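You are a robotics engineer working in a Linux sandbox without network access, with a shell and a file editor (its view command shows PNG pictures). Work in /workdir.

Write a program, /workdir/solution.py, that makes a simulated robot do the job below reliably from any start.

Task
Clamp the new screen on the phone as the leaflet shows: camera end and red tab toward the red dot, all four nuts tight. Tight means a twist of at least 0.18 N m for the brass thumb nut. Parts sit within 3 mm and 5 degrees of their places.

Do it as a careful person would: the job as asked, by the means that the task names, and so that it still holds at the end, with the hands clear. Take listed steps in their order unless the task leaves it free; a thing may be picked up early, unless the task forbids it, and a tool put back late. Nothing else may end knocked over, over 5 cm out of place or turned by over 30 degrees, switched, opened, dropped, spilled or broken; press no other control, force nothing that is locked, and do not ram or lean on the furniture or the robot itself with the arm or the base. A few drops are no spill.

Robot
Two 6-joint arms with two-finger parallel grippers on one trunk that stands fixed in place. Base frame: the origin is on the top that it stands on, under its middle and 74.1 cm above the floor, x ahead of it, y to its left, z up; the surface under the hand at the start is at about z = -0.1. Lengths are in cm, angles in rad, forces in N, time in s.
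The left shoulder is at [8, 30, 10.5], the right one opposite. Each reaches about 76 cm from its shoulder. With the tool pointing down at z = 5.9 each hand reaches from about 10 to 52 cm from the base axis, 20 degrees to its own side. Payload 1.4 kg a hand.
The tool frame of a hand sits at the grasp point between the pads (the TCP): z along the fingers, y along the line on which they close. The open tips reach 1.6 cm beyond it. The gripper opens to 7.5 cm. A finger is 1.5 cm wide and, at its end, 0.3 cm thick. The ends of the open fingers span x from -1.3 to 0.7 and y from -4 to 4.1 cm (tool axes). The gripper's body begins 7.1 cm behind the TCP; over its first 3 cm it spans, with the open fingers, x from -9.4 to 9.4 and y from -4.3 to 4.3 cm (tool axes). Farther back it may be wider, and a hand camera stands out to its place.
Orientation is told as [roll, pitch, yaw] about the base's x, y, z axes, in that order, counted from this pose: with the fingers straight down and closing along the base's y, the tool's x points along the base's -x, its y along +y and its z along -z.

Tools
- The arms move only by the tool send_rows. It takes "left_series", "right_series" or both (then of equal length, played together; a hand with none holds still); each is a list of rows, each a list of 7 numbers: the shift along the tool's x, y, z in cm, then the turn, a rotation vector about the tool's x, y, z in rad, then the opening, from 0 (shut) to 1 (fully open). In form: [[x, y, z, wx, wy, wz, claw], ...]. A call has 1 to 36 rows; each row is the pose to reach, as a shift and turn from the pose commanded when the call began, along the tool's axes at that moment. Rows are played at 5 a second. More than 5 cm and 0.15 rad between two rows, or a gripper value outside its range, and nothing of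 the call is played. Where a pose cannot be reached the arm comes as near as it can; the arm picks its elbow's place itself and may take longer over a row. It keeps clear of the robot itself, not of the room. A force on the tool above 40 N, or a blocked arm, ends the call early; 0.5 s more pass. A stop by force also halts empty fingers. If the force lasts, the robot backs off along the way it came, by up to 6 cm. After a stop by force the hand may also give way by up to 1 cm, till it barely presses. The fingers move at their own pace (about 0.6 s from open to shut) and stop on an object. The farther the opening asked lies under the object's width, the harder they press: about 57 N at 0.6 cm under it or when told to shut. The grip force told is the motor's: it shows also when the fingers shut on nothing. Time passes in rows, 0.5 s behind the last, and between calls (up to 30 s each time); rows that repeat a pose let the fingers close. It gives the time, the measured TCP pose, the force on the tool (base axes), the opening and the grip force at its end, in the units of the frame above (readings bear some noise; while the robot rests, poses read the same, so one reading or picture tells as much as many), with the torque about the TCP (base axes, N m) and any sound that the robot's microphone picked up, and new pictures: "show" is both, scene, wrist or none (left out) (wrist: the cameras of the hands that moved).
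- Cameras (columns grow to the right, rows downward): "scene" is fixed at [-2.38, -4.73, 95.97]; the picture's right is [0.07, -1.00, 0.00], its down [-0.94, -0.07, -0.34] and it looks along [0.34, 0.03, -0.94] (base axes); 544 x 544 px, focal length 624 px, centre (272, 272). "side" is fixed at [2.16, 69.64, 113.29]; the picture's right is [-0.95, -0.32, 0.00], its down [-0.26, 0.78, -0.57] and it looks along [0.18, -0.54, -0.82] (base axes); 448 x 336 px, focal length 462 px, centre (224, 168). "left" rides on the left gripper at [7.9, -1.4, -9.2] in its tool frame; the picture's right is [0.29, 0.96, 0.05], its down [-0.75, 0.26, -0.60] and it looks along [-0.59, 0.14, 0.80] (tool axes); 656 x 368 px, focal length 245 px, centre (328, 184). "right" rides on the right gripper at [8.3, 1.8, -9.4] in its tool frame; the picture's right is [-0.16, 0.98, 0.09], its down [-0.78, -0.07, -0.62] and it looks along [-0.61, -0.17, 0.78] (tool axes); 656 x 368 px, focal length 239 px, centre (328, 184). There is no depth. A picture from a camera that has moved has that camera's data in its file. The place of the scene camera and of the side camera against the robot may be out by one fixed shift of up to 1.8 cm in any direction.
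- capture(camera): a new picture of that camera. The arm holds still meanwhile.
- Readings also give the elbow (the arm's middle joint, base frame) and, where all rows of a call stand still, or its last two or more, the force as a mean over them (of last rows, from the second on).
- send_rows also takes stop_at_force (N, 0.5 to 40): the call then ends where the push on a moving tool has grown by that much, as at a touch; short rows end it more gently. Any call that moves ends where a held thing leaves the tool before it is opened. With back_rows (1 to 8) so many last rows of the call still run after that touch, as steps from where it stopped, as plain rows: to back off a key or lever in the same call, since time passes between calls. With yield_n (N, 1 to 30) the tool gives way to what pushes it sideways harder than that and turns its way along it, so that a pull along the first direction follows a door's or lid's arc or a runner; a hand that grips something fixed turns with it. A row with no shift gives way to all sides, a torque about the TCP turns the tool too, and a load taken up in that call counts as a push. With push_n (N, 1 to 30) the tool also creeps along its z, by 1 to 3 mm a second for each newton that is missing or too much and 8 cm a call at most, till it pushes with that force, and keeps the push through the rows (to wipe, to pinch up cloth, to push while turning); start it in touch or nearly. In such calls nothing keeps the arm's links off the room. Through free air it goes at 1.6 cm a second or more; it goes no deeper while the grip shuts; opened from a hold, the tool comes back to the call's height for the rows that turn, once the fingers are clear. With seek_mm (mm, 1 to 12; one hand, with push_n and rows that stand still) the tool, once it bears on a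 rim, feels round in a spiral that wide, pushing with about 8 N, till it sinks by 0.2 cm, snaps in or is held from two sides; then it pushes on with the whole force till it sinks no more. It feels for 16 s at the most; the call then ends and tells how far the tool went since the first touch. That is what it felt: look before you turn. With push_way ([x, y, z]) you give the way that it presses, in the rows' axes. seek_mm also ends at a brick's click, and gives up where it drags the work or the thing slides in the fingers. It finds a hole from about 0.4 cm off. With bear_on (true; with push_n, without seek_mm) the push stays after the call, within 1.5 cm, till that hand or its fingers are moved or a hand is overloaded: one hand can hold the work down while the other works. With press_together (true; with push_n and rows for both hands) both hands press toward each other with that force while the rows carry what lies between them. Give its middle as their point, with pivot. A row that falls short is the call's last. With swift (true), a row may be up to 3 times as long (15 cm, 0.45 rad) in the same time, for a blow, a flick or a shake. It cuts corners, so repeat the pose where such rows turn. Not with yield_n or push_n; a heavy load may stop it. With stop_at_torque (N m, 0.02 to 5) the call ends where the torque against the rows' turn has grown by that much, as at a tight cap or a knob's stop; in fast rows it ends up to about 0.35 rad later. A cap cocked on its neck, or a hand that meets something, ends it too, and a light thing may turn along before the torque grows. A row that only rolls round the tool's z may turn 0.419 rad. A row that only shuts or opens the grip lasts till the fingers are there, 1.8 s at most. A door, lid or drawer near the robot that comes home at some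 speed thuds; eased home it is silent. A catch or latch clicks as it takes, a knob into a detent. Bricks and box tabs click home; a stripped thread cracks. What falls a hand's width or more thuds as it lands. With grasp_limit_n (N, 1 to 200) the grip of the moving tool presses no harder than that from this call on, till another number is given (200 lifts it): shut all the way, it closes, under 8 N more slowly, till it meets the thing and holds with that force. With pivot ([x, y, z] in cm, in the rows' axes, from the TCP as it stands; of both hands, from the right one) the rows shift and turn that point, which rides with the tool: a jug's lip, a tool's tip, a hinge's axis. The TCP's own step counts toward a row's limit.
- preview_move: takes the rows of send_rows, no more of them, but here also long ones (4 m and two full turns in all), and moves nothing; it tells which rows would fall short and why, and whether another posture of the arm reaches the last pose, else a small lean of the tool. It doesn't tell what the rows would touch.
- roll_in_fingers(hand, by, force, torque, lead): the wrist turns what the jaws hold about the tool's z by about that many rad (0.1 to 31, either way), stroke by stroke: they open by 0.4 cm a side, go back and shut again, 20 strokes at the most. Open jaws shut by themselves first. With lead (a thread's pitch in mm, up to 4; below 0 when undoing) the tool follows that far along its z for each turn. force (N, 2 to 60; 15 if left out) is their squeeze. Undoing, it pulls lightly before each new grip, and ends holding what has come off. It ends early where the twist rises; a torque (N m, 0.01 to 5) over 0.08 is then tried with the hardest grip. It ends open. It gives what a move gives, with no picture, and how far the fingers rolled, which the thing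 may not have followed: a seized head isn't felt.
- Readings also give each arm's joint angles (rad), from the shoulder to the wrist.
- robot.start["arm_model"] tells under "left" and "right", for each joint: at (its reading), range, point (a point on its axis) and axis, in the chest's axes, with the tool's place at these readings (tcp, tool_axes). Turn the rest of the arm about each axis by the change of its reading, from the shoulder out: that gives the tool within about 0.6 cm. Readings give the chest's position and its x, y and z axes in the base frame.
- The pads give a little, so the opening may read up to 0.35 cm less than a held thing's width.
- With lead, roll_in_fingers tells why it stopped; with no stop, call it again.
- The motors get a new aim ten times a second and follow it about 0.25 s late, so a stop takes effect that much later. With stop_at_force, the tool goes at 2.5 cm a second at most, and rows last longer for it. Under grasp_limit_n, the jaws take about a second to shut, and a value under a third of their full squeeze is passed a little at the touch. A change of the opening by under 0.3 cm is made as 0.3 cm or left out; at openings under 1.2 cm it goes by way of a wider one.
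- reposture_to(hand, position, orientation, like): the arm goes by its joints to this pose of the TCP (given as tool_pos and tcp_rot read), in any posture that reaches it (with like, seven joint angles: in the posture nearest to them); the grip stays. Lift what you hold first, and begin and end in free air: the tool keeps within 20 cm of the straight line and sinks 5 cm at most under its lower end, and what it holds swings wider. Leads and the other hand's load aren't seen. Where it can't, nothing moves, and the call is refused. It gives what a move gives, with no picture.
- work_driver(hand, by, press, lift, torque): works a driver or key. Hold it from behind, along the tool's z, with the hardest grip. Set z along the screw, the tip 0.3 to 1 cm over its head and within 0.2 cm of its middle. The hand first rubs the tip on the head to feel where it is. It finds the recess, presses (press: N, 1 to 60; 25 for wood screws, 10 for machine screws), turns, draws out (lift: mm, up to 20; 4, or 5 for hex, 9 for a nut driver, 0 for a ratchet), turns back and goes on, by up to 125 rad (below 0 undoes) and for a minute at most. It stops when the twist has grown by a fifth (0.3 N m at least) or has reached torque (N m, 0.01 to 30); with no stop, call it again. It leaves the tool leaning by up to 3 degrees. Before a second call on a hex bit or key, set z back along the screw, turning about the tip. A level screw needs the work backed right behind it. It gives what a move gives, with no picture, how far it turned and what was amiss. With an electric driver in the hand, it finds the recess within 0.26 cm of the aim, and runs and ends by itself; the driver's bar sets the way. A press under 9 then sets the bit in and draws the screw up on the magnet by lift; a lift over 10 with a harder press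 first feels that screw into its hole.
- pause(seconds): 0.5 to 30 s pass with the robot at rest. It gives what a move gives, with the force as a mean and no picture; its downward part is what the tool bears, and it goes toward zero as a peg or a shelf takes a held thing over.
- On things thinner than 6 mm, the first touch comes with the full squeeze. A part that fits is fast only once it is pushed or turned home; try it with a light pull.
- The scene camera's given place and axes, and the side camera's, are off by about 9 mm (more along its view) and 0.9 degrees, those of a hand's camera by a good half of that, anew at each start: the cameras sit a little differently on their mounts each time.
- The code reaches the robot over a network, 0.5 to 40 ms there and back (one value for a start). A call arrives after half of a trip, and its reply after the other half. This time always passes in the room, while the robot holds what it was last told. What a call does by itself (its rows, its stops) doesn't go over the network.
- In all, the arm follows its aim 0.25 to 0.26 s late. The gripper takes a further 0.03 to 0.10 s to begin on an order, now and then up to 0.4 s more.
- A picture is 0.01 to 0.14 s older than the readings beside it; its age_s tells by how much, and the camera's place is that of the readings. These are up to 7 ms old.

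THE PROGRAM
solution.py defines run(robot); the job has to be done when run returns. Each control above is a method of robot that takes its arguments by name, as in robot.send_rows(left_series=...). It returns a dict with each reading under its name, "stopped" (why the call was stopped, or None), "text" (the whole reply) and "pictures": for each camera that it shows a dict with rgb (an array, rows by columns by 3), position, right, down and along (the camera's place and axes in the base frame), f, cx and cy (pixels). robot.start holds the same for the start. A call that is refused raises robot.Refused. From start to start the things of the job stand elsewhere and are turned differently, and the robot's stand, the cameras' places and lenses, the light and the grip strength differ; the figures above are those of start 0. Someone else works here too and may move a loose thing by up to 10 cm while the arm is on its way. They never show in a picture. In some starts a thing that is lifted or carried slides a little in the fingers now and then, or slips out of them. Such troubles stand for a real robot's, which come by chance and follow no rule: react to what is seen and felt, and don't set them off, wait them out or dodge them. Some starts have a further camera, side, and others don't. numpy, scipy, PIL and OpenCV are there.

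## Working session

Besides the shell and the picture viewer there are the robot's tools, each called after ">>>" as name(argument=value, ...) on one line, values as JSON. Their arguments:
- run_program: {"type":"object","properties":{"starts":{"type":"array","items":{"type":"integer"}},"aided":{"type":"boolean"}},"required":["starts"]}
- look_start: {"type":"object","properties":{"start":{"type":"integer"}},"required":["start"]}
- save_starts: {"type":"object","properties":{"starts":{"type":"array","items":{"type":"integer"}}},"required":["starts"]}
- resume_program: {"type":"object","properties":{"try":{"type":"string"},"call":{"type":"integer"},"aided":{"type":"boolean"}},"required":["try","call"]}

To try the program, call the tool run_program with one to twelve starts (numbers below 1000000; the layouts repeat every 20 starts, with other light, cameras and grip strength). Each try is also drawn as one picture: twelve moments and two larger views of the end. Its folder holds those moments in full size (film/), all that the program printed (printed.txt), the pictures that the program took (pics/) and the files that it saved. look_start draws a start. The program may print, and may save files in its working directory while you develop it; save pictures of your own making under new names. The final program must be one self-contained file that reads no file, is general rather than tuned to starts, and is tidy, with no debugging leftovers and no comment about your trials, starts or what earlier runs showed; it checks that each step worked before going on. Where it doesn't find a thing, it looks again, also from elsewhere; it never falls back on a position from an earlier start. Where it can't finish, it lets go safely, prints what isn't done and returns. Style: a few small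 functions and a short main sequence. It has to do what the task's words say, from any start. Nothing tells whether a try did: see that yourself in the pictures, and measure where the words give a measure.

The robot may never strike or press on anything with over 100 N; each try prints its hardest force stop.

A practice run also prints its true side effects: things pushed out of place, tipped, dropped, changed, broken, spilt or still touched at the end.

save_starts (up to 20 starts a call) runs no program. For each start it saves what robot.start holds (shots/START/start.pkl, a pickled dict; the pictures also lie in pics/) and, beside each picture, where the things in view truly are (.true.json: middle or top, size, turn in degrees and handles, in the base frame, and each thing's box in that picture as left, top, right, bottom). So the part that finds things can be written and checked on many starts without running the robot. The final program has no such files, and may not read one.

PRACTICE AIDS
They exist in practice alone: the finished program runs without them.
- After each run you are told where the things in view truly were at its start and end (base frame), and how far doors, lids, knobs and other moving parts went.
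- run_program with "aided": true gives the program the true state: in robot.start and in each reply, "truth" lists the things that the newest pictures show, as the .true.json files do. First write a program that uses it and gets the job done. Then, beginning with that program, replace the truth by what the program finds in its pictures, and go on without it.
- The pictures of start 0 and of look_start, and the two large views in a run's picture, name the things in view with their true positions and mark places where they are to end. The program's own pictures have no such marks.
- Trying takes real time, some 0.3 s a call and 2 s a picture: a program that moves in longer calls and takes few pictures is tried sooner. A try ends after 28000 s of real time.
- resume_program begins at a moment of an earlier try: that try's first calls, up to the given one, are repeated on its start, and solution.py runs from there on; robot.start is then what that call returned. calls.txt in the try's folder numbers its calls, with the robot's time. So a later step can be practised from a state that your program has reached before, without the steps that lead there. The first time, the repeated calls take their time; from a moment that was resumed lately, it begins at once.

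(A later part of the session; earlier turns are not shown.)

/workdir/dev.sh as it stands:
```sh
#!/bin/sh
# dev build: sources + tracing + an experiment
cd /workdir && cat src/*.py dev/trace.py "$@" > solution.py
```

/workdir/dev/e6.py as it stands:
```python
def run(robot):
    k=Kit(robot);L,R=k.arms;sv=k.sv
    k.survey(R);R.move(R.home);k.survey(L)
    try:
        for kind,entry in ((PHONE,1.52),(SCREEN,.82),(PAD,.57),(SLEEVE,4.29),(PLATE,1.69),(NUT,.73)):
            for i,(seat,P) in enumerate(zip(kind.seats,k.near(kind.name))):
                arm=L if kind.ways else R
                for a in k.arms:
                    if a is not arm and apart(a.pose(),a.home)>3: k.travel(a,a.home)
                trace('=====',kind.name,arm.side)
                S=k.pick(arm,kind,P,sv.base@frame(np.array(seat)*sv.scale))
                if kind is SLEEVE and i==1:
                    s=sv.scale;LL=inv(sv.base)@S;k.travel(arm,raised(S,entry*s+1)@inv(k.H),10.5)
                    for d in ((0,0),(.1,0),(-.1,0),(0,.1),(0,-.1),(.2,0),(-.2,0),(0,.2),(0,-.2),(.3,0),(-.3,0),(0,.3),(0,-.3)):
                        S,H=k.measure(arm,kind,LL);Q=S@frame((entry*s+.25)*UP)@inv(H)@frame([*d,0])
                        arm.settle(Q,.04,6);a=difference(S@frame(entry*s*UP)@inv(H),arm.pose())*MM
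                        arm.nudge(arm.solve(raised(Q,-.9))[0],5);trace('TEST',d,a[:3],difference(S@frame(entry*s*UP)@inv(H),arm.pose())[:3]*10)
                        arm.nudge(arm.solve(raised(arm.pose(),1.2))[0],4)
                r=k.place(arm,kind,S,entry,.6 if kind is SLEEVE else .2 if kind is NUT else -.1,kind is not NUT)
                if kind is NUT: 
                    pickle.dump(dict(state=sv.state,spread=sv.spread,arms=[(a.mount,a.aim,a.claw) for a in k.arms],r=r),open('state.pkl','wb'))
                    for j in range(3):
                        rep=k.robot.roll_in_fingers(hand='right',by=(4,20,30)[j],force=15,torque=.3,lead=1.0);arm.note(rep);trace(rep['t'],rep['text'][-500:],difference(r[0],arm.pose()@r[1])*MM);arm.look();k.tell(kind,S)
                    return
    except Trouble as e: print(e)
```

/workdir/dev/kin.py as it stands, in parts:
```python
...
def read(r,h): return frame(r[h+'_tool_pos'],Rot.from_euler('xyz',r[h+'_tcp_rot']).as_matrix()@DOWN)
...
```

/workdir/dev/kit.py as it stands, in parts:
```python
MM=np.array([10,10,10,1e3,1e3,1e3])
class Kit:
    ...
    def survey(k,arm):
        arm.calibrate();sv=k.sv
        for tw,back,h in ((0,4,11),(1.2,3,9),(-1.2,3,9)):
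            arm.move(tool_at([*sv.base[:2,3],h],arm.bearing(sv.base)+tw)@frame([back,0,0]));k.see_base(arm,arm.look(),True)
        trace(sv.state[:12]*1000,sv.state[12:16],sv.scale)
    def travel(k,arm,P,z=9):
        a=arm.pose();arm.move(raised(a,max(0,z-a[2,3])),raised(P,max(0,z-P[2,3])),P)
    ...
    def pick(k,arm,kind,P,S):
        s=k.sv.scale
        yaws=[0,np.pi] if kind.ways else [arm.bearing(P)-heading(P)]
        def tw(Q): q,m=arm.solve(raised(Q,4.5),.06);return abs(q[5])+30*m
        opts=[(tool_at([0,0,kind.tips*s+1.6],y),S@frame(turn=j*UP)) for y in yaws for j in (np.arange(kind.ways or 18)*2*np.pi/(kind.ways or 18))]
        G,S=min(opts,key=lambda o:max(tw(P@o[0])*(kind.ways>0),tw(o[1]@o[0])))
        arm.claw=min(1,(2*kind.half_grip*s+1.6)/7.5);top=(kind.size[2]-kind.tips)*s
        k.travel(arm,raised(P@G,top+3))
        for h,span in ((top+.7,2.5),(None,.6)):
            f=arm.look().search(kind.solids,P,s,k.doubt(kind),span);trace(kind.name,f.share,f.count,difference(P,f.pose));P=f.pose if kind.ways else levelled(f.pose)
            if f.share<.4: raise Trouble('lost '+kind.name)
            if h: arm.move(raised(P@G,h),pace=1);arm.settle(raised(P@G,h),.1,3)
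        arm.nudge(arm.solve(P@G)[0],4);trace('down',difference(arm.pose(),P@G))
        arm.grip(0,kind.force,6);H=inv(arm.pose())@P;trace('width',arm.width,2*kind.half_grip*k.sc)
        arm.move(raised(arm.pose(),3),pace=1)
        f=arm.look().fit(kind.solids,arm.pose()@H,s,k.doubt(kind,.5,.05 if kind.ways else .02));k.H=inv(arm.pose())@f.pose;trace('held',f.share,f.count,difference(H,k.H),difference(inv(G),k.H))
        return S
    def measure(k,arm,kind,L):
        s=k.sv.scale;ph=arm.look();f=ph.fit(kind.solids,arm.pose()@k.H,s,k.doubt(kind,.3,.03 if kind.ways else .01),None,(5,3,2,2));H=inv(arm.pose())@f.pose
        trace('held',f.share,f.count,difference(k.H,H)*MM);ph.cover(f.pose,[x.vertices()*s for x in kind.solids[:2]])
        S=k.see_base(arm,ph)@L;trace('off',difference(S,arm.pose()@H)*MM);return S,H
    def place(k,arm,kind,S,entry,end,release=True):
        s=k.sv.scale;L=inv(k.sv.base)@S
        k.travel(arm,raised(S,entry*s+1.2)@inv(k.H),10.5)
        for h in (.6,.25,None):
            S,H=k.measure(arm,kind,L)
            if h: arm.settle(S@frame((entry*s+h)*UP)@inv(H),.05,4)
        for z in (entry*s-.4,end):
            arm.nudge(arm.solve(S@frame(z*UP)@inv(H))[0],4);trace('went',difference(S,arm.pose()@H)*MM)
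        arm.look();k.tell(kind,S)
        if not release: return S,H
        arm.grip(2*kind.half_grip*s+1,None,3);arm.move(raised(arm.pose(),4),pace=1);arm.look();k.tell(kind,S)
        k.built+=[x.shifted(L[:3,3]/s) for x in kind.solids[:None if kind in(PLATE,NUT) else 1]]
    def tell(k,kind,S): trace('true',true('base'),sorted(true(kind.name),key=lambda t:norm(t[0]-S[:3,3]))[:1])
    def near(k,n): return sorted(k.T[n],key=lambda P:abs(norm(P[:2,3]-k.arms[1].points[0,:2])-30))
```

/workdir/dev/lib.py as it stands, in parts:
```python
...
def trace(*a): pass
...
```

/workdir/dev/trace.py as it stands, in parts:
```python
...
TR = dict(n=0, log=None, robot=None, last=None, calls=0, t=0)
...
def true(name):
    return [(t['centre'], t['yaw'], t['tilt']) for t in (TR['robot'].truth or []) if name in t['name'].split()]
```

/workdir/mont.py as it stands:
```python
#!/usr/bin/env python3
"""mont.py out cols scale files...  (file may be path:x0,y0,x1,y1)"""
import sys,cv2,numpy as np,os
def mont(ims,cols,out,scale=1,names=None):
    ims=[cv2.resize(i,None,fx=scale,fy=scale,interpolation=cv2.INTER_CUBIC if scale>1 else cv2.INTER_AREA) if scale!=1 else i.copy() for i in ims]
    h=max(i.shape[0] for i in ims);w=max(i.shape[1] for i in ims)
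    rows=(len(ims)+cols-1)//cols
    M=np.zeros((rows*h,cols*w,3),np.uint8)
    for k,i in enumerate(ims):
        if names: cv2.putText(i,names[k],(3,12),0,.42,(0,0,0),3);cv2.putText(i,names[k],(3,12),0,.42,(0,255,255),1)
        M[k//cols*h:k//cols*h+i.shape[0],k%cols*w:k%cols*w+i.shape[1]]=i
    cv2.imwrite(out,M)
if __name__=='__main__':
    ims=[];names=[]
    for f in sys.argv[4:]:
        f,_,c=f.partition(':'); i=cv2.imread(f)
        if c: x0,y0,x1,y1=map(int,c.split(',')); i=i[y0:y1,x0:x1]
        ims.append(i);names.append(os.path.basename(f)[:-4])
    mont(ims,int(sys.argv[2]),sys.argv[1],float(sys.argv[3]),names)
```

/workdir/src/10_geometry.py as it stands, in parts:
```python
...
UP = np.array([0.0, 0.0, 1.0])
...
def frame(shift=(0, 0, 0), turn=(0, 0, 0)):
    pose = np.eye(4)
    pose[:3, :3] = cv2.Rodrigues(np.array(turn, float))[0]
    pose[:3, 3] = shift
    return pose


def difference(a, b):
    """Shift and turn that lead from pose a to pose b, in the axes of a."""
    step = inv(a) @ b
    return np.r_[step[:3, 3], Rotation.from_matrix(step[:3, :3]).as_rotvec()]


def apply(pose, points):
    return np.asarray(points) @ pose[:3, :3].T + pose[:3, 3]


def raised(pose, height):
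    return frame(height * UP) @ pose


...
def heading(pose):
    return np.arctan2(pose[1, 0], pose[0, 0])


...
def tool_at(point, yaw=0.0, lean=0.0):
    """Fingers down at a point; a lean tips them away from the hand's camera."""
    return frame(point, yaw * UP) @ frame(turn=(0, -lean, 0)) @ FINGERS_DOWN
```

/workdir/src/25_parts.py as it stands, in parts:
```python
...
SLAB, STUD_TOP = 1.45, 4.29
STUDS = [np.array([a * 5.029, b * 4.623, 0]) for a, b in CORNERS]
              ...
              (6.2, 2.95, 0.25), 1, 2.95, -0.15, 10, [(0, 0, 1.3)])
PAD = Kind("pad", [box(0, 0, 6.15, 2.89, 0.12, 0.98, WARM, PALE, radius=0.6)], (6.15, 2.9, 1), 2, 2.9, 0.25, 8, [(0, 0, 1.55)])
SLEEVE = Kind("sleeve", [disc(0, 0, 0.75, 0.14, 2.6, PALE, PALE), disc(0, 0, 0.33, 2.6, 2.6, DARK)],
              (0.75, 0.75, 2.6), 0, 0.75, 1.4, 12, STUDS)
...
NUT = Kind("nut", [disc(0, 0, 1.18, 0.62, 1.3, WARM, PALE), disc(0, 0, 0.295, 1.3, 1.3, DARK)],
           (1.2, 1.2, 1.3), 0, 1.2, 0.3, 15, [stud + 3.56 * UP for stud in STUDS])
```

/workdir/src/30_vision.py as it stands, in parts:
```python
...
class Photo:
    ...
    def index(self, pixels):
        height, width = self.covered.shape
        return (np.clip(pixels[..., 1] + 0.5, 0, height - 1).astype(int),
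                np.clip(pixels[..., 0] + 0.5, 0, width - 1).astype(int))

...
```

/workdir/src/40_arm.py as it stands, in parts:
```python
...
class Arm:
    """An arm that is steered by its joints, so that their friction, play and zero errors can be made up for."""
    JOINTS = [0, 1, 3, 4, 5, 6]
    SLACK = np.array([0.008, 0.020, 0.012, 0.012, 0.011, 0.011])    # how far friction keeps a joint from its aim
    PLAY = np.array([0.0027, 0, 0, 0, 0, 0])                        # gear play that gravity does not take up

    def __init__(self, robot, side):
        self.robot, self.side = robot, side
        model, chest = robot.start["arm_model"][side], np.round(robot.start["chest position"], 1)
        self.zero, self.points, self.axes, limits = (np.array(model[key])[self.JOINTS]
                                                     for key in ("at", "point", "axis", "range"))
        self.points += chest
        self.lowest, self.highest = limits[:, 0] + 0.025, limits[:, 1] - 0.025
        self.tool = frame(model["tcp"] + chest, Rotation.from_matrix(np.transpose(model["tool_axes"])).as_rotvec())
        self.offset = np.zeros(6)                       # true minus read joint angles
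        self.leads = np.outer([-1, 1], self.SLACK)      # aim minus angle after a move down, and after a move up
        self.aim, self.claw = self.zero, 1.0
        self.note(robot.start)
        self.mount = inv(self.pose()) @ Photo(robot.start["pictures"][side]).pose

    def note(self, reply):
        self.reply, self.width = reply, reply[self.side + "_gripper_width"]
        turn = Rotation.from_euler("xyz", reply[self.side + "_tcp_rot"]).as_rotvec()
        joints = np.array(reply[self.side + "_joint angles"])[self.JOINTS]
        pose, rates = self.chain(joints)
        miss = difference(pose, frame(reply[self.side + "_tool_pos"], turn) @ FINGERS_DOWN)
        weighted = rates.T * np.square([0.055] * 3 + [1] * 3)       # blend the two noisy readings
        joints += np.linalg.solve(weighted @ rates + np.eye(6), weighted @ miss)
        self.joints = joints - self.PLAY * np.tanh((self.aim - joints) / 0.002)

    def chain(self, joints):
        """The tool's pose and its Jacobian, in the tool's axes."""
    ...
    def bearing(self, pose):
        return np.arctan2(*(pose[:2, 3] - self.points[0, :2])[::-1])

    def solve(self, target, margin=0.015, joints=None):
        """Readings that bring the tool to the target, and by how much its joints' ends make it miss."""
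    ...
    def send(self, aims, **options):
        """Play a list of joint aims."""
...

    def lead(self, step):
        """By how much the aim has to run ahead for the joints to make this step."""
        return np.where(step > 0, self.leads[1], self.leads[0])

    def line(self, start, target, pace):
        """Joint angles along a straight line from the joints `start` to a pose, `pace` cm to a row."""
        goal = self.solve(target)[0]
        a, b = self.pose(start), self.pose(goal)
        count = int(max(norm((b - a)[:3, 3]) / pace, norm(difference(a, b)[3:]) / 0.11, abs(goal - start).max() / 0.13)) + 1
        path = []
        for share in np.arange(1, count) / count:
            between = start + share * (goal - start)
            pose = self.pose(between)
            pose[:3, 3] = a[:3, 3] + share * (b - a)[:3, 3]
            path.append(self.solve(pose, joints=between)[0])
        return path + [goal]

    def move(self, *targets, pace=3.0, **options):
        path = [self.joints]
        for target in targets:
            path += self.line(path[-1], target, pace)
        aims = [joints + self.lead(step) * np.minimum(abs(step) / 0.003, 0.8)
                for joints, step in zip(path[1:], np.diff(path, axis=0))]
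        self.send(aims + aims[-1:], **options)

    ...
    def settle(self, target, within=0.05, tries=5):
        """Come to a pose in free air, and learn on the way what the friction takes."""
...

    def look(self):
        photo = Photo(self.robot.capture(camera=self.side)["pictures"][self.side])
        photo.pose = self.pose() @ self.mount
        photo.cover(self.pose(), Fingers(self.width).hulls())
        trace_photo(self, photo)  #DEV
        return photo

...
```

```bash
cd /workdir && python3 - <<'E'
s=open('/workdir/src/40_arm.py').read()
s=s.replace("    PLAY = np.array([0.0027, 0, 0, 0, 0, 0])                        # gear play that gravity does not take up\n",
"""    FLEX = np.array([0, 0.075, 0.05, 0.17, 0.15, 0.12])             # share of that gap by which the reading runs ahead
    PLAY = np.array([0.0023, 0, 0, 0, 0, 0])                        # gear play that gravity does not take up
""")
s=s.replace("        self.leads = np.outer([-1, 1], self.SLACK)      # aim minus angle after a move down, and after a move up\n","")
s=s.replace("        self.joints = joints - self.PLAY * np.tanh((self.aim - joints) / 0.002)\n","        self.joints = joints - self.FLEX * (self.aim - joints) - self.PLAY * np.tanh((self.aim - joints) / 0.002)\n")
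s=s.replace("SLACK = np.array([0.008, 0.020, 0.012, 0.012, 0.011, 0.011])","SLACK = np.array([0.009, 0.021, 0.013, 0.014, 0.014, 0.012])")
a=s.index('    def lead(');b=s.index('    def line(');s=s[:a]+s[b:]
a=s.index('        aims = [joints + self.lead');b=s.index('    def look(')
s=s[:a]+'''        aims = list(path[1:] + np.clip(np.diff(path, axis=0) / 0.003, -0.75, 0.75) * self.SLACK)
        self.send(aims + aims[-1:], **options)

    def nudge(self, step, rows=1, **options):
        """A short step of the joints, each aim running ahead by what the friction takes."""
        way, lag = np.sign(step) * (abs(step) > 0.0012), self.aim - self.joints
        lead = np.where(way, way * np.clip(way * lag, 0.7 * self.SLACK, 1.7 * self.SLACK), lag)
        self.send([self.joints + lead + way * abs(step) * min(1, k / rows) for k in range(1, rows + 2)], **options)

    def creep(self, target, **options):
        miss = difference(self.pose(), target)
        step = self.solve(target, joints=self.joints)[0] - self.joints
        self.nudge(step, 1 + int(norm(miss[:3]) / 0.5 + norm(miss[3:]) / 0.08), **options)

    def correction(self, target, point):
        """Steps of shoulder and wrist that bring a point of the tool, and its heading, to where the target has them."""
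        pose, rates = self.chain(self.joints + self.offset)
        miss = difference(pose @ frame(point), target @ frame(point))[[0, 1, 2, 5]]
        rates = np.vstack([rates[:3] + np.cross(rates[3:].T, point).T, rates[5]]) * [0, 1, 0, 1, 1, 1]
        return np.linalg.lstsq(rates, miss, rcond=None)[0]

    def poise(self, target, height):
        """Hover so that the shoulder alone, which swings true whatever its friction, can lower the tool to the target."""
        goal = self.solve(target, joints=self.joints)[0]
        goal[1] -= height / self.chain(goal)[1][2, 1]
        self.creep(self.pose(goal))

    def trim(self, target, point, within):
        """While hovering, correct with the wrist until the point would come down this near to its place."""
        for _ in range(10):
            step = self.correction(target, point)
            trace("    trim", step * 1e3)  #DEV
            step *= abs(step) * [0, 0, 0, 20, 17, 5] > within
            if not step.any():
                break
            self.nudge(0.8 * step)

    def dip(self, target, point):
        self.nudge(self.correction(target, point) * [0, 1, 0, 0, 0, 0], 4)

    def grip(self, width, force=None, rows=2):
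        self.claw = min(1.0, width / 7.5)
        rest = self.joints + np.clip(self.aim - self.joints, -0.7 * self.SLACK, 0.7 * self.SLACK)
        self.send([rest] * rows, **({"grasp_limit_n": force} if force else {}))

'''+s[b:]
open('/workdir/src/40_arm.py','w').write(s)
s=open('/workdir/dev/kit.py').read()
s=s.replace("arm.move(raised(P@G,h),pace=1);arm.settle(raised(P@G,h),.1,3)","arm.creep(raised(P@G,h))")
s=s.replace("arm.nudge(arm.solve(P@G)[0],4)","arm.creep(P@G)")
s=s.replace("""        for h,span in ((top+.7""","""        if not kind.ways:
            arm.look();c=min(true(kind.name),key=lambda t:norm(t[0]-P[:3,3]))[0]
            if norm(c[:2]-P[:2,3])>1: P=frame([*(c[:2]-P[:2,3]),0])@P;k.travel(arm,raised(P@G,top+3))
        for h,span in ((top+.7""")
a=s.index("        for h in (.6,.25,None)");b=s.index("        arm.look();k.tell(kind,S)\n")
s=s[:a]+"""        S,H=k.measure(arm,kind,L);E=S@frame(entry*s*UP)@inv(H);arm.poise(E,.7)
        for i in range(2):
            S,H=k.measure(arm,kind,L);E=S@frame(entry*s*UP)@inv(H);arm.trim(E,H[:3,3],.035)
        arm.dip(raised(E,-.4),H[:3,3]);trace('went',difference(S,arm.pose()@H)*MM,entry*s*10)
        if kind is not NUT: arm.creep(S@frame(end*UP)@inv(H));trace('went',difference(S,arm.pose()@H)*MM)
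"""+s[b:]
s=s.replace("raised(S,entry*s+1.2)","raised(S,entry*s+1.5)")
open('/workdir/dev/kit.py','w').write(s)
s=open('/workdir/dev/e6.py').read()
a=s.index("                if kind is SLEEVE and");b=s.index("                r=k.place")
s=s[:a]+s[b:].replace(".2 if kind is NUT",".25 if kind is PAD")
open('/workdir/dev/e6.py','w').write(s)
E
sed -i 's/2, 2.9, 0.25, 8,/2, 2.9, 0.25, 5,/' src/25_parts.py; ./dev.sh dev/kit.py dev/e6.py
```

```text
(no output)
```

>>> run_program(starts=[4,20], aided=true)

```text
start 4: the program ran to its end; ended at 246 s after 218 calls; force stops 0; side effects: sp sleeve is still touched; picture: runs/013_start4/film.png
truly, at the start (base frame, cm): press base middle [18.8, 11.7, 1.9], turned 155.0 degrees; screenless phone middle [26.7, 25.3, 1.0], turned 172.0 degrees; red-tabbed screen middle [27.3, 34.0, 0.8], turned 164.0 degrees; orange press pad middle [36.6, 28.0, -0.3], turned -92.0 degrees; press plate middle [40.6, 6.9, 0.7], turned -93.0 degrees; white stop sleeve middle [32.8, -0.5, 0.4], turned -89.0 degrees; white stop sleeve middle [15.4, -8.2, 0.4], turned 61.0 degrees; white stop sleeve middle [28.5, -9.2, 0.4], turned -157.0 degrees; white stop sleeve middle [22.3, -10.5, 0.4], turned 89.0 degrees; brass thumb nut middle [30.2, -16.6, -0.2], turned -91.0 degrees; brass thumb nut middle [38.5, -5.9, -0.2], turned 18.0 degrees; brass thumb nut middle [27.2, -4.9, -0.2], turned 44.0 degrees; brass thumb nut middle [33.8, -11.7, -0.2], turned 31.0 degrees; green button middle [35.7, 45.5, -0.3], turned -91.0 degrees; torch block middle [36.4, 50.6, 0.0], turned 144.0 degrees; corner guard middle [24.1, 47.4, 0.2], turned -92.0 degrees
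truly, at the end (base frame, cm): press base middle [18.8, 11.7, 1.9], turned 155.0 degrees; screenless phone middle [18.8, 11.7, 1.4], turned 155.0 degrees; red-tabbed screen middle [18.8, 11.7, 1.8], turned 154.0 degrees; orange press pad middle [18.7, 11.7, 2.4], turned -25.0 degrees; press plate middle [40.6, 6.9, 0.7], turned -93.0 degrees; white stop sleeve middle [16.2, 17.7, 6.0], turned 53.0 degrees; white stop sleeve middle [24.9, 13.6, 1.7], turned -57.0 degrees; white stop sleeve middle [12.8, 11.3, 3.6], turned 173.0 degrees; white stop sleeve middle [21.1, 5.8, 1.7], turned 115.0 degrees; brass thumb nut middle [30.2, -16.6, -0.2], turned -91.0 degrees; brass thumb nut middle [38.5, -5.9, -0.2], turned 18.0 degrees; brass thumb nut middle [27.2, -4.9, -0.2], turned 44.0 degrees; brass thumb nut middle [33.8, -11.7, -0.2], turned 31.0 degrees; torch block middle [36.4, 50.6, 0.0], turned 144.0 degrees; corner guard middle [24.1, 47.4, 0.2], turned -92.0 degrees; charge gauge middle [27.9, 51.4, 0.5], turned -93.0 degrees
the right arm was stopped (out of reach)

start 20: the program ran to its end; ended at 72 s after 54 calls; force stops 0; side effects: none; picture: runs/013_start20/film.png
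truly, at the start (base frame, cm): press base middle [24.8, 5.1, 2.5], turned -131.0 degrees; screenless phone middle [24.7, 23.9, 1.7], turned -179.0 degrees; red-tabbed screen middle [22.8, 32.3, 1.5], turned -166.0 degrees; orange press pad middle [42.3, 21.8, 0.3], turned -59.0 degrees; press plate middle [43.1, 4.3, 1.3], turned -94.0 degrees; white stop sleeve middle [19.5, -18.3, 1.1], turned 99.0 degrees; white stop sleeve middle [36.3, -24.1, 1.1], turned 125.0 degrees; white stop sleeve middle [27.9, -14.1, 1.1], turned -25.0 degrees; white stop sleeve middle [49.7, -13.3, 1.1], turned 177.0 degrees; brass thumb nut middle [36.5, -11.2, 0.5], turned 141.0 degrees; brass thumb nut middle [44.7, -13.9, 0.5], turned 37.0 degrees; brass thumb nut middle [61.8, -15.3, 0.5], turned 41.0 degrees; brass thumb nut middle [44.7, -9.6, 0.5], turned 28.0 degrees; screen press leaflet middle [60.7, 11.3, 12.9], turned -77.0 degrees; lamp lens middle [35.3, 64.7, 0.4], turned -79.0 degrees; charging board middle [18.4, 59.6, 1.7], turned -78.0 degrees
truly, at the end (base frame, cm): press base middle [24.8, 5.1, 2.5], turned -131.0 degrees; screenless phone middle [24.8, 5.1, 2.0], turned -131.0 degrees; red-tabbed screen middle [23.0, 32.1, 1.5], turned -167.0 degrees; orange press pad middle [42.3, 21.8, 0.3], turned -59.0 degrees; press plate middle [43.1, 4.3, 1.3], turned -94.0 degrees; white stop sleeve middle [19.5, -18.3, 1.1], turned 99.0 degrees; white stop sleeve middle [36.3, -24.1, 1.1], turned 125.0 degrees; white stop sleeve middle [27.9, -14.1, 1.1], turned -25.0 degrees; white stop sleeve middle [49.7, -13.3, 1.1], turned 177.0 degrees; brass thumb nut middle [36.5, -11.2, 0.5], turned 141.0 degrees; brass thumb nut middle [44.7, -13.9, 0.5], turned 37.0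 degrees; brass thumb nut middle [61.8, -15.3, 0.5], turned 41.0 degrees; brass thumb nut middle [44.7, -9.6, 0.5], turned 28.0 degrees; charge gauge middle [20.6, 48.8, 1.2], turned -78.0 degrees; corner guard middle [16.4, 49.5, 0.9], turned -50.0 degrees; torch block middle [24.4, 52.5, 0.6], turned -156.0 degrees
the left arm was stopped (stopped in row 5 (left hand): the held thing left the tool; the commanded pose is now the measured one)
```

```bash
cd /workdir && for s in 4 20; do grep -v "  mv \|survey miss\| base \|held" runs/013_start$s/trace.txt | sed -n '/== sleeve/,$p' | grep -v "sleeve [01]\|down\|true\|trim" | cut -c1-700; done
```

```text
[87 110s] ===== sleeve right
[94 119s] width 1.25 1.397
[98 123s] off [ 0.35  1.88 65.64 -9.8  14.61  6.16]
[100 125s] off [-2.17  0.43 47.42 -8.85 17.2   3.29]
[106 130s] off [  0.12  -0.14  45.86 -12.53   7.02  -1.72]
[117 140s] went [  0.41  -0.63  42.96 -12.33   3.27  -4.99] 39.647
[118 143s] went [ -4.24  -3.54  32.94 -28.07  41.17  -3.42]
[122 146s] ===== sleeve right
[129 154s] width 1.33 1.397
[133 158s] off [  1.13  -1.25  65.55 -10.23 -16.95 -16.53]
[135 160s] off [ 0.75 -1.49 45.74 -4.05 -9.11 -7.17]
[146 169s] off [-1.01  0.59 41.55 -0.61 -9.23  3.68]
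[157 180s] went [-0.5   1.   37.98  5.58 -7.87  3.73] 39.672
[158 182s] went [-0.68  2.31  9.22 11.31  0.45  3.39]
[162 185s] ===== sleeve right
[169 193s] width 1.29 1.397
[173 199s] off [ 0.69  0.28 54.28 -6.24  7.8  11.16]
[175 200s] off [ 1.24 -1.2  41.2  -7.41 -6.54  2.87]
[186 210s] off [ 0.85 -0.28 41.11 -4.8  -5.42 -3.32]
[189 213s] went [-0.57 -0.5  36.98 -7.37  0.96 -2.48] 39.705
[190 215s] went [-0.94 -0.68 16.63 12.25  5.97 -1.87]
[194 218s] ===== sleeve right
[201 227s] width 1.33 1.397
[205 234s] off [  1.28  -3.85  53.59  12.2  -33.21 -20.17]
[207 236s] off [  1.25  -2.28  50.39  14.66 -25.14  -3.99]
[217 244s] off [  0.51   0.74  46.06  18.47 -19.     1.12]
```

```bash
cd /workdir && awk -F'[[ ]' '($2>=97 && $2<=118) || ($2>=135 && $2<=157)' runs/013_start4/trace.txt | cut -c1-120; tail -3 runs/013_start4/trace.txt | cut -c1-300; tail -9 runs/013_start20/trace.txt | cut -c1-140; ./mont.py v/a.png 2 1 runs/013_start4/dbg/0106_r.jpg:300,100,1000,600 runs/013_start20/dbg/0051_l.jpg:300,100,1000,600
```

```text
[97 123s]   mv r [12.21 10.02 10.14] lag [  2  12  14 -19   1   6] F [0.5, 3.0, 1.4] w 1.22 17.7 
[98 123s] held 0.39 24 [ 0.19 -0.08  0.29 -0.93 -1.17  0.  ]
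[98 123s] base 0.856 595
[98 123s] survey miss [ 0.71 -0.98  1.11  0.72  5.82 -2.13]
[98 123s] off [ 0.35  1.88 65.64 -9.8  14.61  6.16]
[99 125s]   mv r [12.2  10.25  8.24] lag [  8  12  16 -17  12  17] F [1.9, 2.0, 2.2] w 1.22 17.7 
[100 125s] held 0.696 35 [ 0.49  0.01  0.56  0.11 -2.16  0.  ]
[100 125s] base 0.853 557
[100 125s] survey miss [-0.03 -0.92  0.59  1.69  3.96  1.63]
[100 125s] off [-2.17  0.43 47.42 -8.85 17.2   3.29]
[100 125s]     trim [-0.   20.48  0.    2.5  -6.2   3.26]
[101 126s]   mv r [12.18 10.29  8.16] lag [  8  13  14  16 -13  12] F [1.3, 1.4, 0.9] w 1.22 16.8 
[101 126s]     trim [ 0.   19.64  0.    5.03 -2.79 -0.42]
[102 127s]   mv r [12.19 10.3   8.17] lag [  8  13  14  20 -16  12] F [0.3, 3.5, 2.2] w 1.22 17.6 
[102 127s]     trim [ 0.   19.85  0.    5.41 -3.17 -0.42]
[103 128s]   mv r [12.09  9.92  8.21] lag [  8  12  15   8 -16  13] F [0.3, -0.6, 0.4] w 1.22 17.5 
[103 128s]     trim [ -0.    19.63   0.   -10.81  -0.83   0.63]
[104 129s]   mv r [12.04  9.88  8.07] lag [  8  13   7 -13 -12  12] F [0.2, 2.5, 2.7] w 1.22 17.5 
[104 129s]     trim [ -0.    15.77   0.   -12.14   1.71  -0.71]
[105 130s]   mv r [12.07 10.12  8.  ] lag [  8  12   7 -12 -12  13] F [0.3, 2.2, 1.3] w 1.22 17.5 
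[105 130s]     trim [ 0.   14.91  0.   -1.66  2.06 -0.62]
[106 130s] held 0.567 32 [ 0.56  0.01  0.63  0.06 -2.58  0.  ]
[106 130s] base 0.836 526
[106 130s] survey miss [ 0.2  -0.86  0.    1.3   3.99  2.33]
[106 130s] off [  0.12  -0.14  45.86 -12.53   7.02  -1.72]
[106 130s]     trim [-0.   15.82  0.   -3.42  0.45 -1.96]
[107 131s]   mv r [12.1  10.1   7.91] lag [  8  13   3 -11 -13  12] F [0.2, 1.2, 0.5] w 1.22 17.9 
[107 131s]     trim [ 0.   13.93  0.   -2.68  0.11 -1.85]
[108 132s]   mv r [12.1  10.1   7.91] lag [  8  13   3 -13 -13  12] F [0.8, 0.0, 0.1] w 1.22 18.0 
[108 132s]     trim [ 0.   13.72  0.   -2.74  0.17 -1.85]
[109 132s]   mv r [12.09 10.09  7.91] lag [  8  13   3 -16 -13  12] F [0.7, 0.0, 0.7] w 1.22 17.8 
[109 132s]     trim [ 0.   13.72  0.   -3.11  0.17 -1.85]
[110 133s]   mv r [12.1  10.06  7.9 ] lag [  8  12   3 -19 -13  12] F [-0.7, -3.6, -0.2] w 1.22 17.9 
[110 133s]     trim [-0.   13.31  0.   -4.25 -0.26 -1.96]
[111 134s]   mv r [12.14 10.32  7.85] lag [  8  12   3 -12 -14  12] F [1.1, 1.2, 1.0] w 1.22 17.3 
[111 134s]     trim [ 0.   13.1   0.    6.62 -0.53 -1.74]
[112 135s]   mv r [12.13 10.38  7.84] lag [  8  12   3  17 -13  12] F [0.8, 0.5, 0.0] w 1.22 17.2 
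[112 135s]     trim [-0.   13.02  0.    8.99  0.76 -1.71]
[113 136s]   mv r [12.08 10.28  7.88] lag [  7  13   3  20 -12   8] F [1.4, 1.0, 1.1] w 1.22 17.5 
[113 136s]     trim [ 0.   13.6   0.    4.45  1.61 -6.11]
[114 137s]   mv r [12.02  9.97  7.88] lag [  8  12   2  11 -11   8] F [0.0, -2.5, -0.5] w 1.22 17.7 
[114 137s]     trim [-0.   12.47 -0.   -8.51  2.05 -5.8 ]
[115 138s]   mv r [12.06 10.08  7.86] lag [  8  12   2 -12 -12   8] F [0.3, 1.8, 2.2] w 1.22 17.4 
[115 138s]     trim [ 0.   12.43  0.   -3.83  1.32 -5.76]
[116 139s]   mv r [12.06 10.07  7.85] lag [  8  12   2 -15 -12   8] F [0.6, 0.0, -0.1] w 1.22 17.6 
[117 140s]   mv r [12.04 10.11  7.7 ] lag [  8  34   1 -13 -11   9] F [-0.7, -7.6, 0.5] w 1.22 17.5 
[117 140s] went [  0.41  -0.63  42.96 -12.33   3.27  -4.99] 39.647
[118 143s]   mv r [12.05 10.54  6.7 ] lag [  8  79  47 -47  16 -12] F [0.9, -0.4, 12.6] w 1.25 11.4 
[118 143s] went [ -4.24  -3.54  32.94 -28.07  41.17  -3.42]
[135 160s] held 0.636 34 [-0.55  0.48  0.76  0.6   3.23  0.  ]
[135 160s] base 0.685 466
[135 160s] survey miss [-1.29  0.01 -0.97 -1.71 -0.76 -1.99]
[135 160s] off [ 0.75 -1.49 45.74 -4.05 -9.11 -7.17]
[135 160s]     trim [ 0.   16.81  0.    2.61 -4.4  -7.24]
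[136 161s]   mv r [20.25  5.78  7.74] lag [  9 -23  23  12 -12 -20] F [1.4, 4.8, 1.6] w 1.33 8.1 
[136 161s]     trim [ 0.   12.77  0.   -1.57 -2.29 -2.08]
[137 162s]   mv r [20.18  5.8   7.75] lag [  7 -22  23  12 -14 -20] F [2.1, 3.4, 0.9] w 1.33 8.5 
[137 162s]     trim [ 0.   13.02  0.   -1.62  2.15  0.5 ]
[138 163s]   mv r [20.15  5.63  7.6 ] lag [  8 -22  16  12  12 -17] F [1.9, 4.1, 1.5] w 1.33 8.2 
[138 163s]     trim [ 0.    8.15  0.   -7.99  0.61  1.86]
[139 164s]   mv r [20.16  5.61  7.6 ] lag [  8 -22  16 -17  12 -17] F [2.0, 2.8, 1.4] w 1.33 8.8 
[139 164s]     trim [-0.    8.17  0.   -8.57 -0.28  1.66]
[140 164s]   mv r [20.16  5.58  7.61] lag [  8 -22  16 -25  11 -16] F [1.6, 3.2, 0.5] w 1.33 8.7 
[140 164s]     trim [ 0.    8.18  0.   -9.64 -0.45  3.42]
[141 165s]   mv r [20.21  5.65  7.57] lag [  8 -22  15 -27  10 -16] F [3.1, 7.0, 2.2] w 1.33 8.9 
[141 165s]     trim [ 0.    7.51  0.   -6.17 -1.76  3.45]
[142 166s]   mv r [20.22  5.63  7.56] lag [  8 -22  14 -29  10 -16] F [1.3, 3.9, 1.3] w 1.33 8.0 
[142 166s]     trim [ 0.    7.29  0.   -6.61 -2.31  3.37]
[143 167s]   mv r [20.2   5.67  7.48] lag [  7 -22  11 -24 -11 -16] F [2.7, 6.1, 2.3] w 1.33 8.6 
[143 167s]     trim [-0.    5.35  0.   -4.9  -0.71  3.54]
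[144 168s]   mv r [20.2   5.65  7.47] lag [  8 -22  10 -28 -11 -16] F [1.6, 4.3, 0.6] w 1.33 8.7 
[144 168s]     trim [-0.    4.92  0.   -5.67 -0.85  3.52]
[145 169s]   mv r [20.2   5.65  7.47] lag [  8 -22  10 -28 -11 -16] F [1.9, 4.3, 2.1] w 1.33 9.2 
[146 169s] held 0.6 33 [-0.31  0.43  0.6   0.69  2.68 -0.  ]
[146 169s] base 0.665 442
[146 169s] survey miss [-0.43 -0.07 -0.68 -2.97 -8.18 -1.57]
[146 169s] off [-1.01  0.59 41.55 -0.61 -9.23  3.68]
[146 169s]     trim [ 0.    4.57  0.   -5.21 -0.58  3.63]
[147 170s]   mv r [20.2   5.68  7.5 ] lag [  8 -22  10 -28 -11 -16] F [1.9, 4.4, 0.8] w 1.33 8.7 
[147 170s]     trim [ 0.    4.57  0.   -5.14 -0.58  3.63]
[148 171s]   mv r [20.21  5.69  7.49] lag [  8 -22  10 -27 -11 -16] F [2.3, 4.5, 1.1] w 1.33 8.5 
[148 171s]     trim [ 0.    4.39  0.   -4.65 -0.59  3.62]
[149 172s]   mv r [20.21  5.69  7.49] lag [  8 -22  10 -28 -11 -16] F [2.8, 4.3, 2.0] w 1.33 8.9 
[149 172s]     trim [-0.    4.39  0.   -4.76 -0.59  3.62]
[150 173s]   mv r [20.21  5.69  7.49] lag [  8 -22  10 -28 -11 -16] F [1.8, 4.9, 0.7] w 1.33 8.8 
[150 173s]     trim [ 0.    4.39  0.   -4.76 -0.59  3.62]
[151 174s]   mv r [20.21  5.69  7.49] lag [  8 -22  10 -28 -11 -16] F [1.4, 4.3, 0.3] w 1.33 8.8 
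[151 174s]     trim [ 0.    4.39  0.   -4.76 -0.59  3.62]
[152 175s]   mv r [20.21  5.69  7.49] lag [  8 -22  10 -28 -11 -16] F [2.2, 4.2, 0.2] w 1.33 8.5 
[152 175s]     trim [ 0.    4.39  0.   -4.76 -0.59  3.62]
[153 176s]   mv r [20.21  5.69  7.49] lag [  8 -22  10 -28 -11 -16] F [2.0, 5.5, 1.3] w 1.33 8.5 
[153 176s]     trim [ 0.    4.39  0.   -4.76 -0.59  3.62]
[154 177s]   mv r [20.21  5.69  7.49] lag [  8 -22  10 -28 -11 -16] F [2.2, 5.0, 1.4] w 1.33 8.7 
[154 177s]     trim [ 0.    4.39  0.   -4.76 -0.59  3.62]
[155 178s]   mv r [20.21  5.69  7.49] lag [  8 -22  10 -28 -11 -16] F [1.4, 4.5, 1.9] w 1.33 8.8 
[155 178s]     trim [ 0.    4.39  0.   -4.76 -0.59  3.62]
[156 178s]   mv r [20.21  5.7   7.49] lag [  7 -22  10 -27 -11 -16] F [2.4, 4.0, 1.0] w 1.33 8.7 
[157 180s]   mv r [20.16  5.72  7.14] lag [  8  23   7 -23  -7 -16] F [-0.4, -1.7, 0.8] w 1.33 8.2 
[157 180s] went [-0.5   1.   37.98  5.58 -7.87  3.73] 39.672
[217 244s] off [  0.51   0.74  46.06  18.47 -19.     1.12]
[217 244s]     trim [-0.   13.8   0.    0.06  1.86  1.32]
[218 246s]   mv r [15.47 17.7   8.51] lag [  7  35  11 -15 -13 -15] F [-0.4, -1.8, 0.5] w 1.33 8.3 [('right hand out of reach, approached as far as the arm can', 'row 4 (row 4: the arm would meet the other arm; short by 0.5 cm and 0.017 rad)')]
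[48 65s]   mv l [22.59 32.15  3.81] lag [  8  20  13 -20 -11 -20] F [0.5, -0.2, 2.0] w 7.02 0.1 
[49 65s] screen 0.822 132 [-0.06  0.07 -0.01 -0.   -0.   -0.  ]
[50 66s]   mv l [22.71 31.97  2.63] lag [  5  18  10 -14  15  12] F [-0.3, 2.3, 1.9] w 7.02 0.0 
[50 66s] down [ 0.02  0.12 -0.1  -0.    0.   -0.01]
[51 68s]   mv l [22.67 31.91  2.52] lag [ 2  7  9 -9  9  5] F [1.0, 1.1, 0.9] w 5.42 11.4 
[51 68s] width 5.42 5.465
[52 69s]   mv l [22.45 31.94  5.27] lag [  4 -14 -22  17   0   0] F [0.3, 0.1, -2.6] w 5.42 11.2 
[53 69s] held 0.96 112 [ 0.01  0.17 -0.04 -0.01 -0.   -0.  ] [-0.03  0.    0.18 -0.01  0.    0.  ]
[54 72s]   mv l [21.97 27.26 10.65] lag [ 696  406 -179 -252  -10 1342] F [-0.4, 0.1, -0.6] w 2.88 0.1 [('stopped', 'stopped in row 5 (left [ WARN:0@0.010] global loadsave.cpp:275 findDecoder imread_('runs/013_start20/dbg/0051_l.jpg'): can't open/read file: check file path/integrity
Traceback (most recent call last):
  File "/workdir/./mont.py", line 17, in <module>
    if c: x0,y0,x1,y1=map(int,c.split(',')); i=i[y0:y1,x0:x1]
                                               ~^^^^^^^^^^^^^
TypeError: 'NoneType' object is not subscriptable
```

View /workdir/v/a.png

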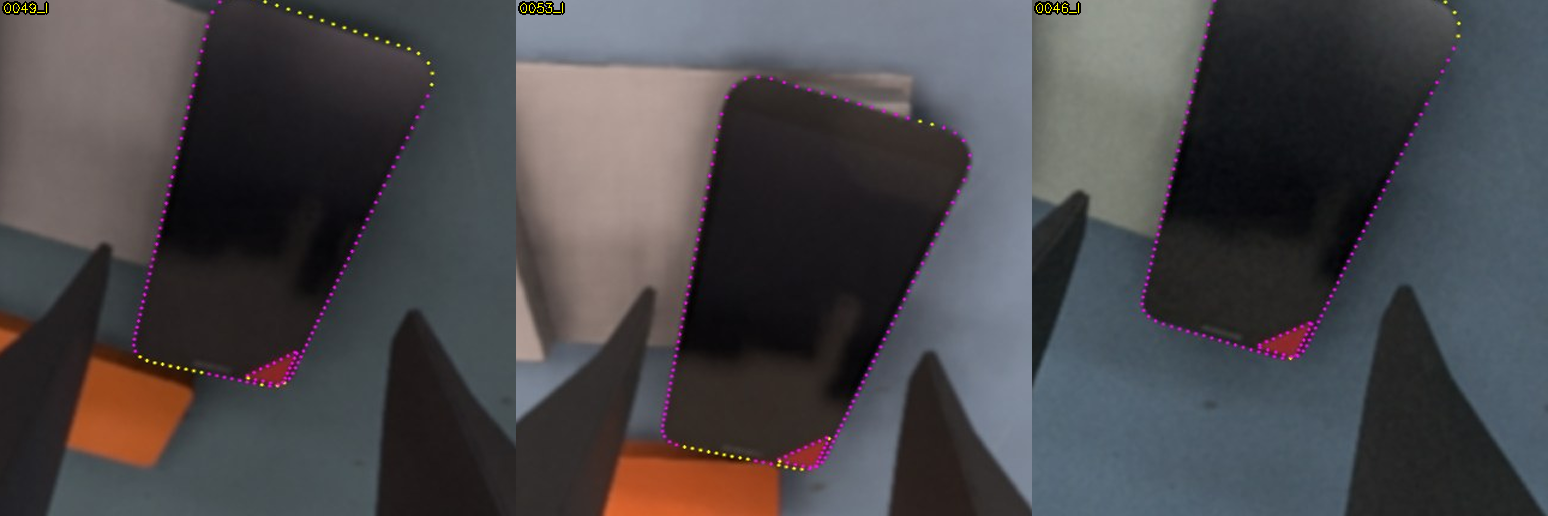

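```bash
cd /workdir && D=runs/013_start4/dbg; ./mont.py v/a.png 3 1.7 $D/0106_r.jpg:500,190,800,490 $D/0146_r.jpg:500,190,800,490 $D/0186_r.jpg:500,190,800,490; grep -m3 -A8 "== sleeve" runs/013_start4/trace.txt | grep -v mv | cut -c1-140;  grep "held" runs/013_start4/trace.txt | tail -16 | cut -c1-140
```

```text
[87 110s] ===== sleeve right
[90 113s] sleeve 0.954 86 [ 1.51 -0.08 -0.07  0.01  0.   -0.  ]
[92 115s] sleeve 0.928 83 [ 0.02 -0.08 -0.04  0.01  0.   -0.  ]
[93 117s] down [ 0.05  0.03  0.11 -0.    0.    0.  ]
[94 119s] width 1.25 1.397
--
[122 146s] ===== sleeve right
[125 148s] sleeve 0.953 86 [-0.66  1.5  -0.05 -0.    0.01 -0.  ]
[127 151s] sleeve 0.945 85 [ 0.01  0.05  0.01 -0.01  0.01  0.  ]
[128 152s] down [-0.04 -0.13  0.09 -0.   -0.    0.  ]
[129 154s] width 1.33 1.397
--
[162 185s] ===== sleeve right
[165 187s] sleeve 0.942 85 [-0.64  1.1   0.02 -0.    0.    0.  ]
[167 189s] sleeve 0.951 85 [-0.01  0.1   0.09 -0.    0.   -0.  ]
[168 191s] down [-0.13 -0.02 -0.06 -0.   -0.01 -0.  ]
[169 193s] width 1.29 1.397
[96 120s] held 0.598 33 [ 0.05  0.06  0.04  0.01 -0.01  0.  ] [ 0.19  0.03 -0.05  0.01 -0.01 -0.  ]
[98 123s] held 0.39 24 [ 0.19 -0.08  0.29 -0.93 -1.17  0.  ]
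[100 125s] held 0.696 35 [ 0.49  0.01  0.56  0.11 -2.16  0.  ]
[106 130s] held 0.567 32 [ 0.56  0.01  0.63  0.06 -2.58  0.  ]
[131 155s] held 0.801 40 [0.11 0.17 0.03 0.   0.   0.  ] [ 0.04  0.02  0.05  0.01  0.   -0.  ]
[133 158s] held 0.582 33 [-0.17  0.25  0.39 -0.1   2.14  0.  ]
[135 160s] held 0.636 34 [-0.55  0.48  0.76  0.6   3.23  0.  ]
[146 169s] held 0.6 33 [-0.31  0.43  0.6   0.69  2.68 -0.  ]
[171 194s] held 0.657 30 [-0.07  0.04  0.06 -0.    0.01 -0.  ] [ 0.02  0.03  0.14 -0.    0.01  0.  ]
[173 199s] held 0.554 25 [-0.3  -0.14  0.35  1.03  2.03  0.  ]
[175 200s] held 0.672 27 [-0.18 -0.47  0.27  1.31  1.13  0.  ]
[186 210s] held 0.637 27 [-0.16 -0.46  0.22  1.75  0.71  0.  ]
[203 228s] held 0.767 45 [ 0.02 -0.03 -0.01 -0.   -0.01  0.  ] [ 0.12 -0.16 -0.4  -0.01 -0.02 -0.  ]
[205 234s] held 0.429 29 [ 0.07 -0.31  0.54 -3.61  0.31 -0.  ]
[207 236s] held 0.445 31 [ 0.07 -0.32  0.54 -3.43  0.27 -0.  ]
[217 244s] held 0.408 29 [ 0.   -0.2   0.41 -2.65  0.   -0.  ]
```

View /workdir/v/a.png

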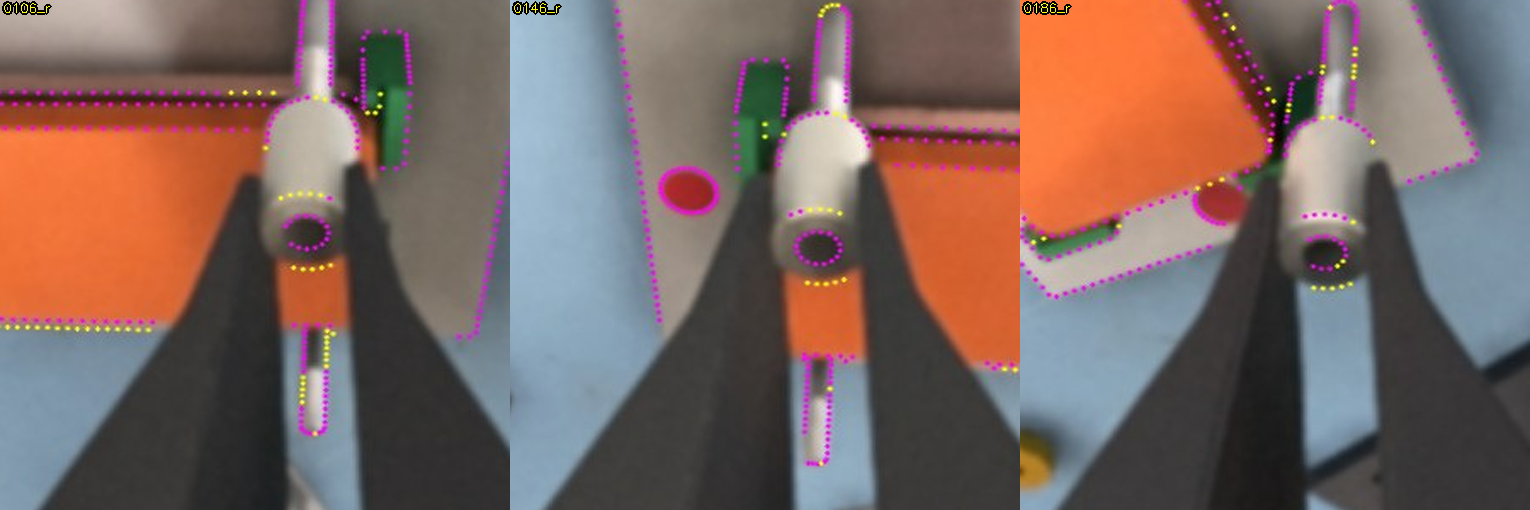

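```bash
cd /workdir && python3 - <<'E'
s=open('/workdir/src/40_arm.py').read()
a=s.index('    def correction(');b=s.index('    def grip(')
s=s[:a]+'''    def correction(self, target, point, round_part):
        """Steps of shoulder and wrist that bring a point of the tool to where the target has it.

        A round part may turn, so that the wrist's roll, with its short lever, can do the fine work.
        """
        pose, rates = self.chain(self.joints + self.offset)
        miss = difference(pose @ frame(point), target @ frame(point))
        rates[:3] += np.cross(rates[3:].T, point).T
        rows, used = ([0, 1, 2], [0, 1, 0, 0, 1, 1]) if round_part else ([0, 1, 2, 5], [0, 1, 0, 1, 1, 1])
        return np.linalg.lstsq(rates[rows] * used, miss[rows], rcond=None)[0]

    def poise(self, target, height):
        """Hover so that the shoulder alone, which swings true whatever its friction, can lower the tool to the target."""
        goal = self.solve(target, joints=self.joints)[0]
        goal[1] -= height / self.chain(goal)[1][2, 1]
        self.creep(self.pose(goal))

    def trim(self, target, point, round_part):
        """While hovering, correct with the wrist until the point would come down on its place."""
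        for _ in range(8):
            step = self.correction(target, point, round_part)
            trace("    trim", step * 1e3)  #DEV
            step *= abs(step) > [1, 1, 1, 0.003, 0.0025, 0.005]
            if not step.any():
                break
            self.nudge(0.85 * step)

    def dip(self, depth):
        step = depth / -(self.pose()[2, :3] @ self.chain(self.joints + self.offset)[1][:3, 1])
        self.nudge(np.array([0, step, 0, 0, 0, 0]), 1 + int(abs(depth) / 0.25))

'''+s[b:]
open('/workdir/src/40_arm.py','w').write(s)
E
cat > dev/e8.py <<'E'
def run(robot):
    k=Kit(robot);L,R=k.arms;sv=k.sv;arm=R;kind=NUT._replace(tips=-.2,force=25)
    k.survey(R);s=sv.scale;mode=int(os.getcwd().split('start')[-1])
    P=k.near('nut')[0];P[2,3]=sv.bench
    stud=min(STUDS,key=lambda p:norm(apply(sv.base,p)-arm.points[0]))*s
    k.pick(arm,kind,P,sv.base@frame(stud));trace('H',k.H[:3,3])
    top=sv.base@frame(stud+STUD_TOP*s*UP);T=tool_at(top[:3,3],arm.bearing(top)-1.2)
    S=frame(top[:3,3],heading(T@k.H)*UP);LL=inv(sv.base)@S
    k.travel(arm,raised(S,1.5)@inv(k.H),10)
    def tell(tag): arm.look();trace(tag,difference(S,arm.pose()@H)*MM,true('base'),sorted(true('nut'),key=lambda t:norm(t[0]-S[:3,3]))[:1],arm.reply['right_torque'])
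    for d in ((.4,0),(0,0),(.15,0),(-.15,0),(0,.15),(0,-.15),(.25,0),(-.25,0),(0,0)):
        S,H=k.measure(arm,kind,LL);S=frame(S[:3,3],heading(arm.pose()@H)*UP)
        if d[0]>.3: arm.poise(S@inv(H),.7)
        arm.trim(S@inv(H)@frame([*d,0]),H[:3,3],True);arm.dip((arm.pose()@H-S)[2,3]+.7);tell(f'TEST {d}')
        if TR.get('z') and d==(0,0): break
        TR['z']=TR.get('z') or d==(0,0);arm.dip(-.8)
    if mode%2:
        T0=arm.pose()
        for i in range(1,6):
            arm.move(raised(T0@frame(H[:3,3])@frame(turn=[0,0,.5*i])@frame(-H[:3,3]),-.4));tell(f'TURN {i}')
    arm.grip(3.4,None,3);tell('OPEN')
    for j in range(3):
        rep=k.robot.roll_in_fingers(hand='right',by=(2,3,12.5)[j],force=15,torque=.3,lead=1.0);arm.note(rep);trace(rep['t'],{a:b for a,b in rep.items() if not a.startswith(('left','right_','chest','text','truth'))});tell('ROLL')
E
./dev.sh dev/kit.py dev/e8.py
```

```text
(no output)
```

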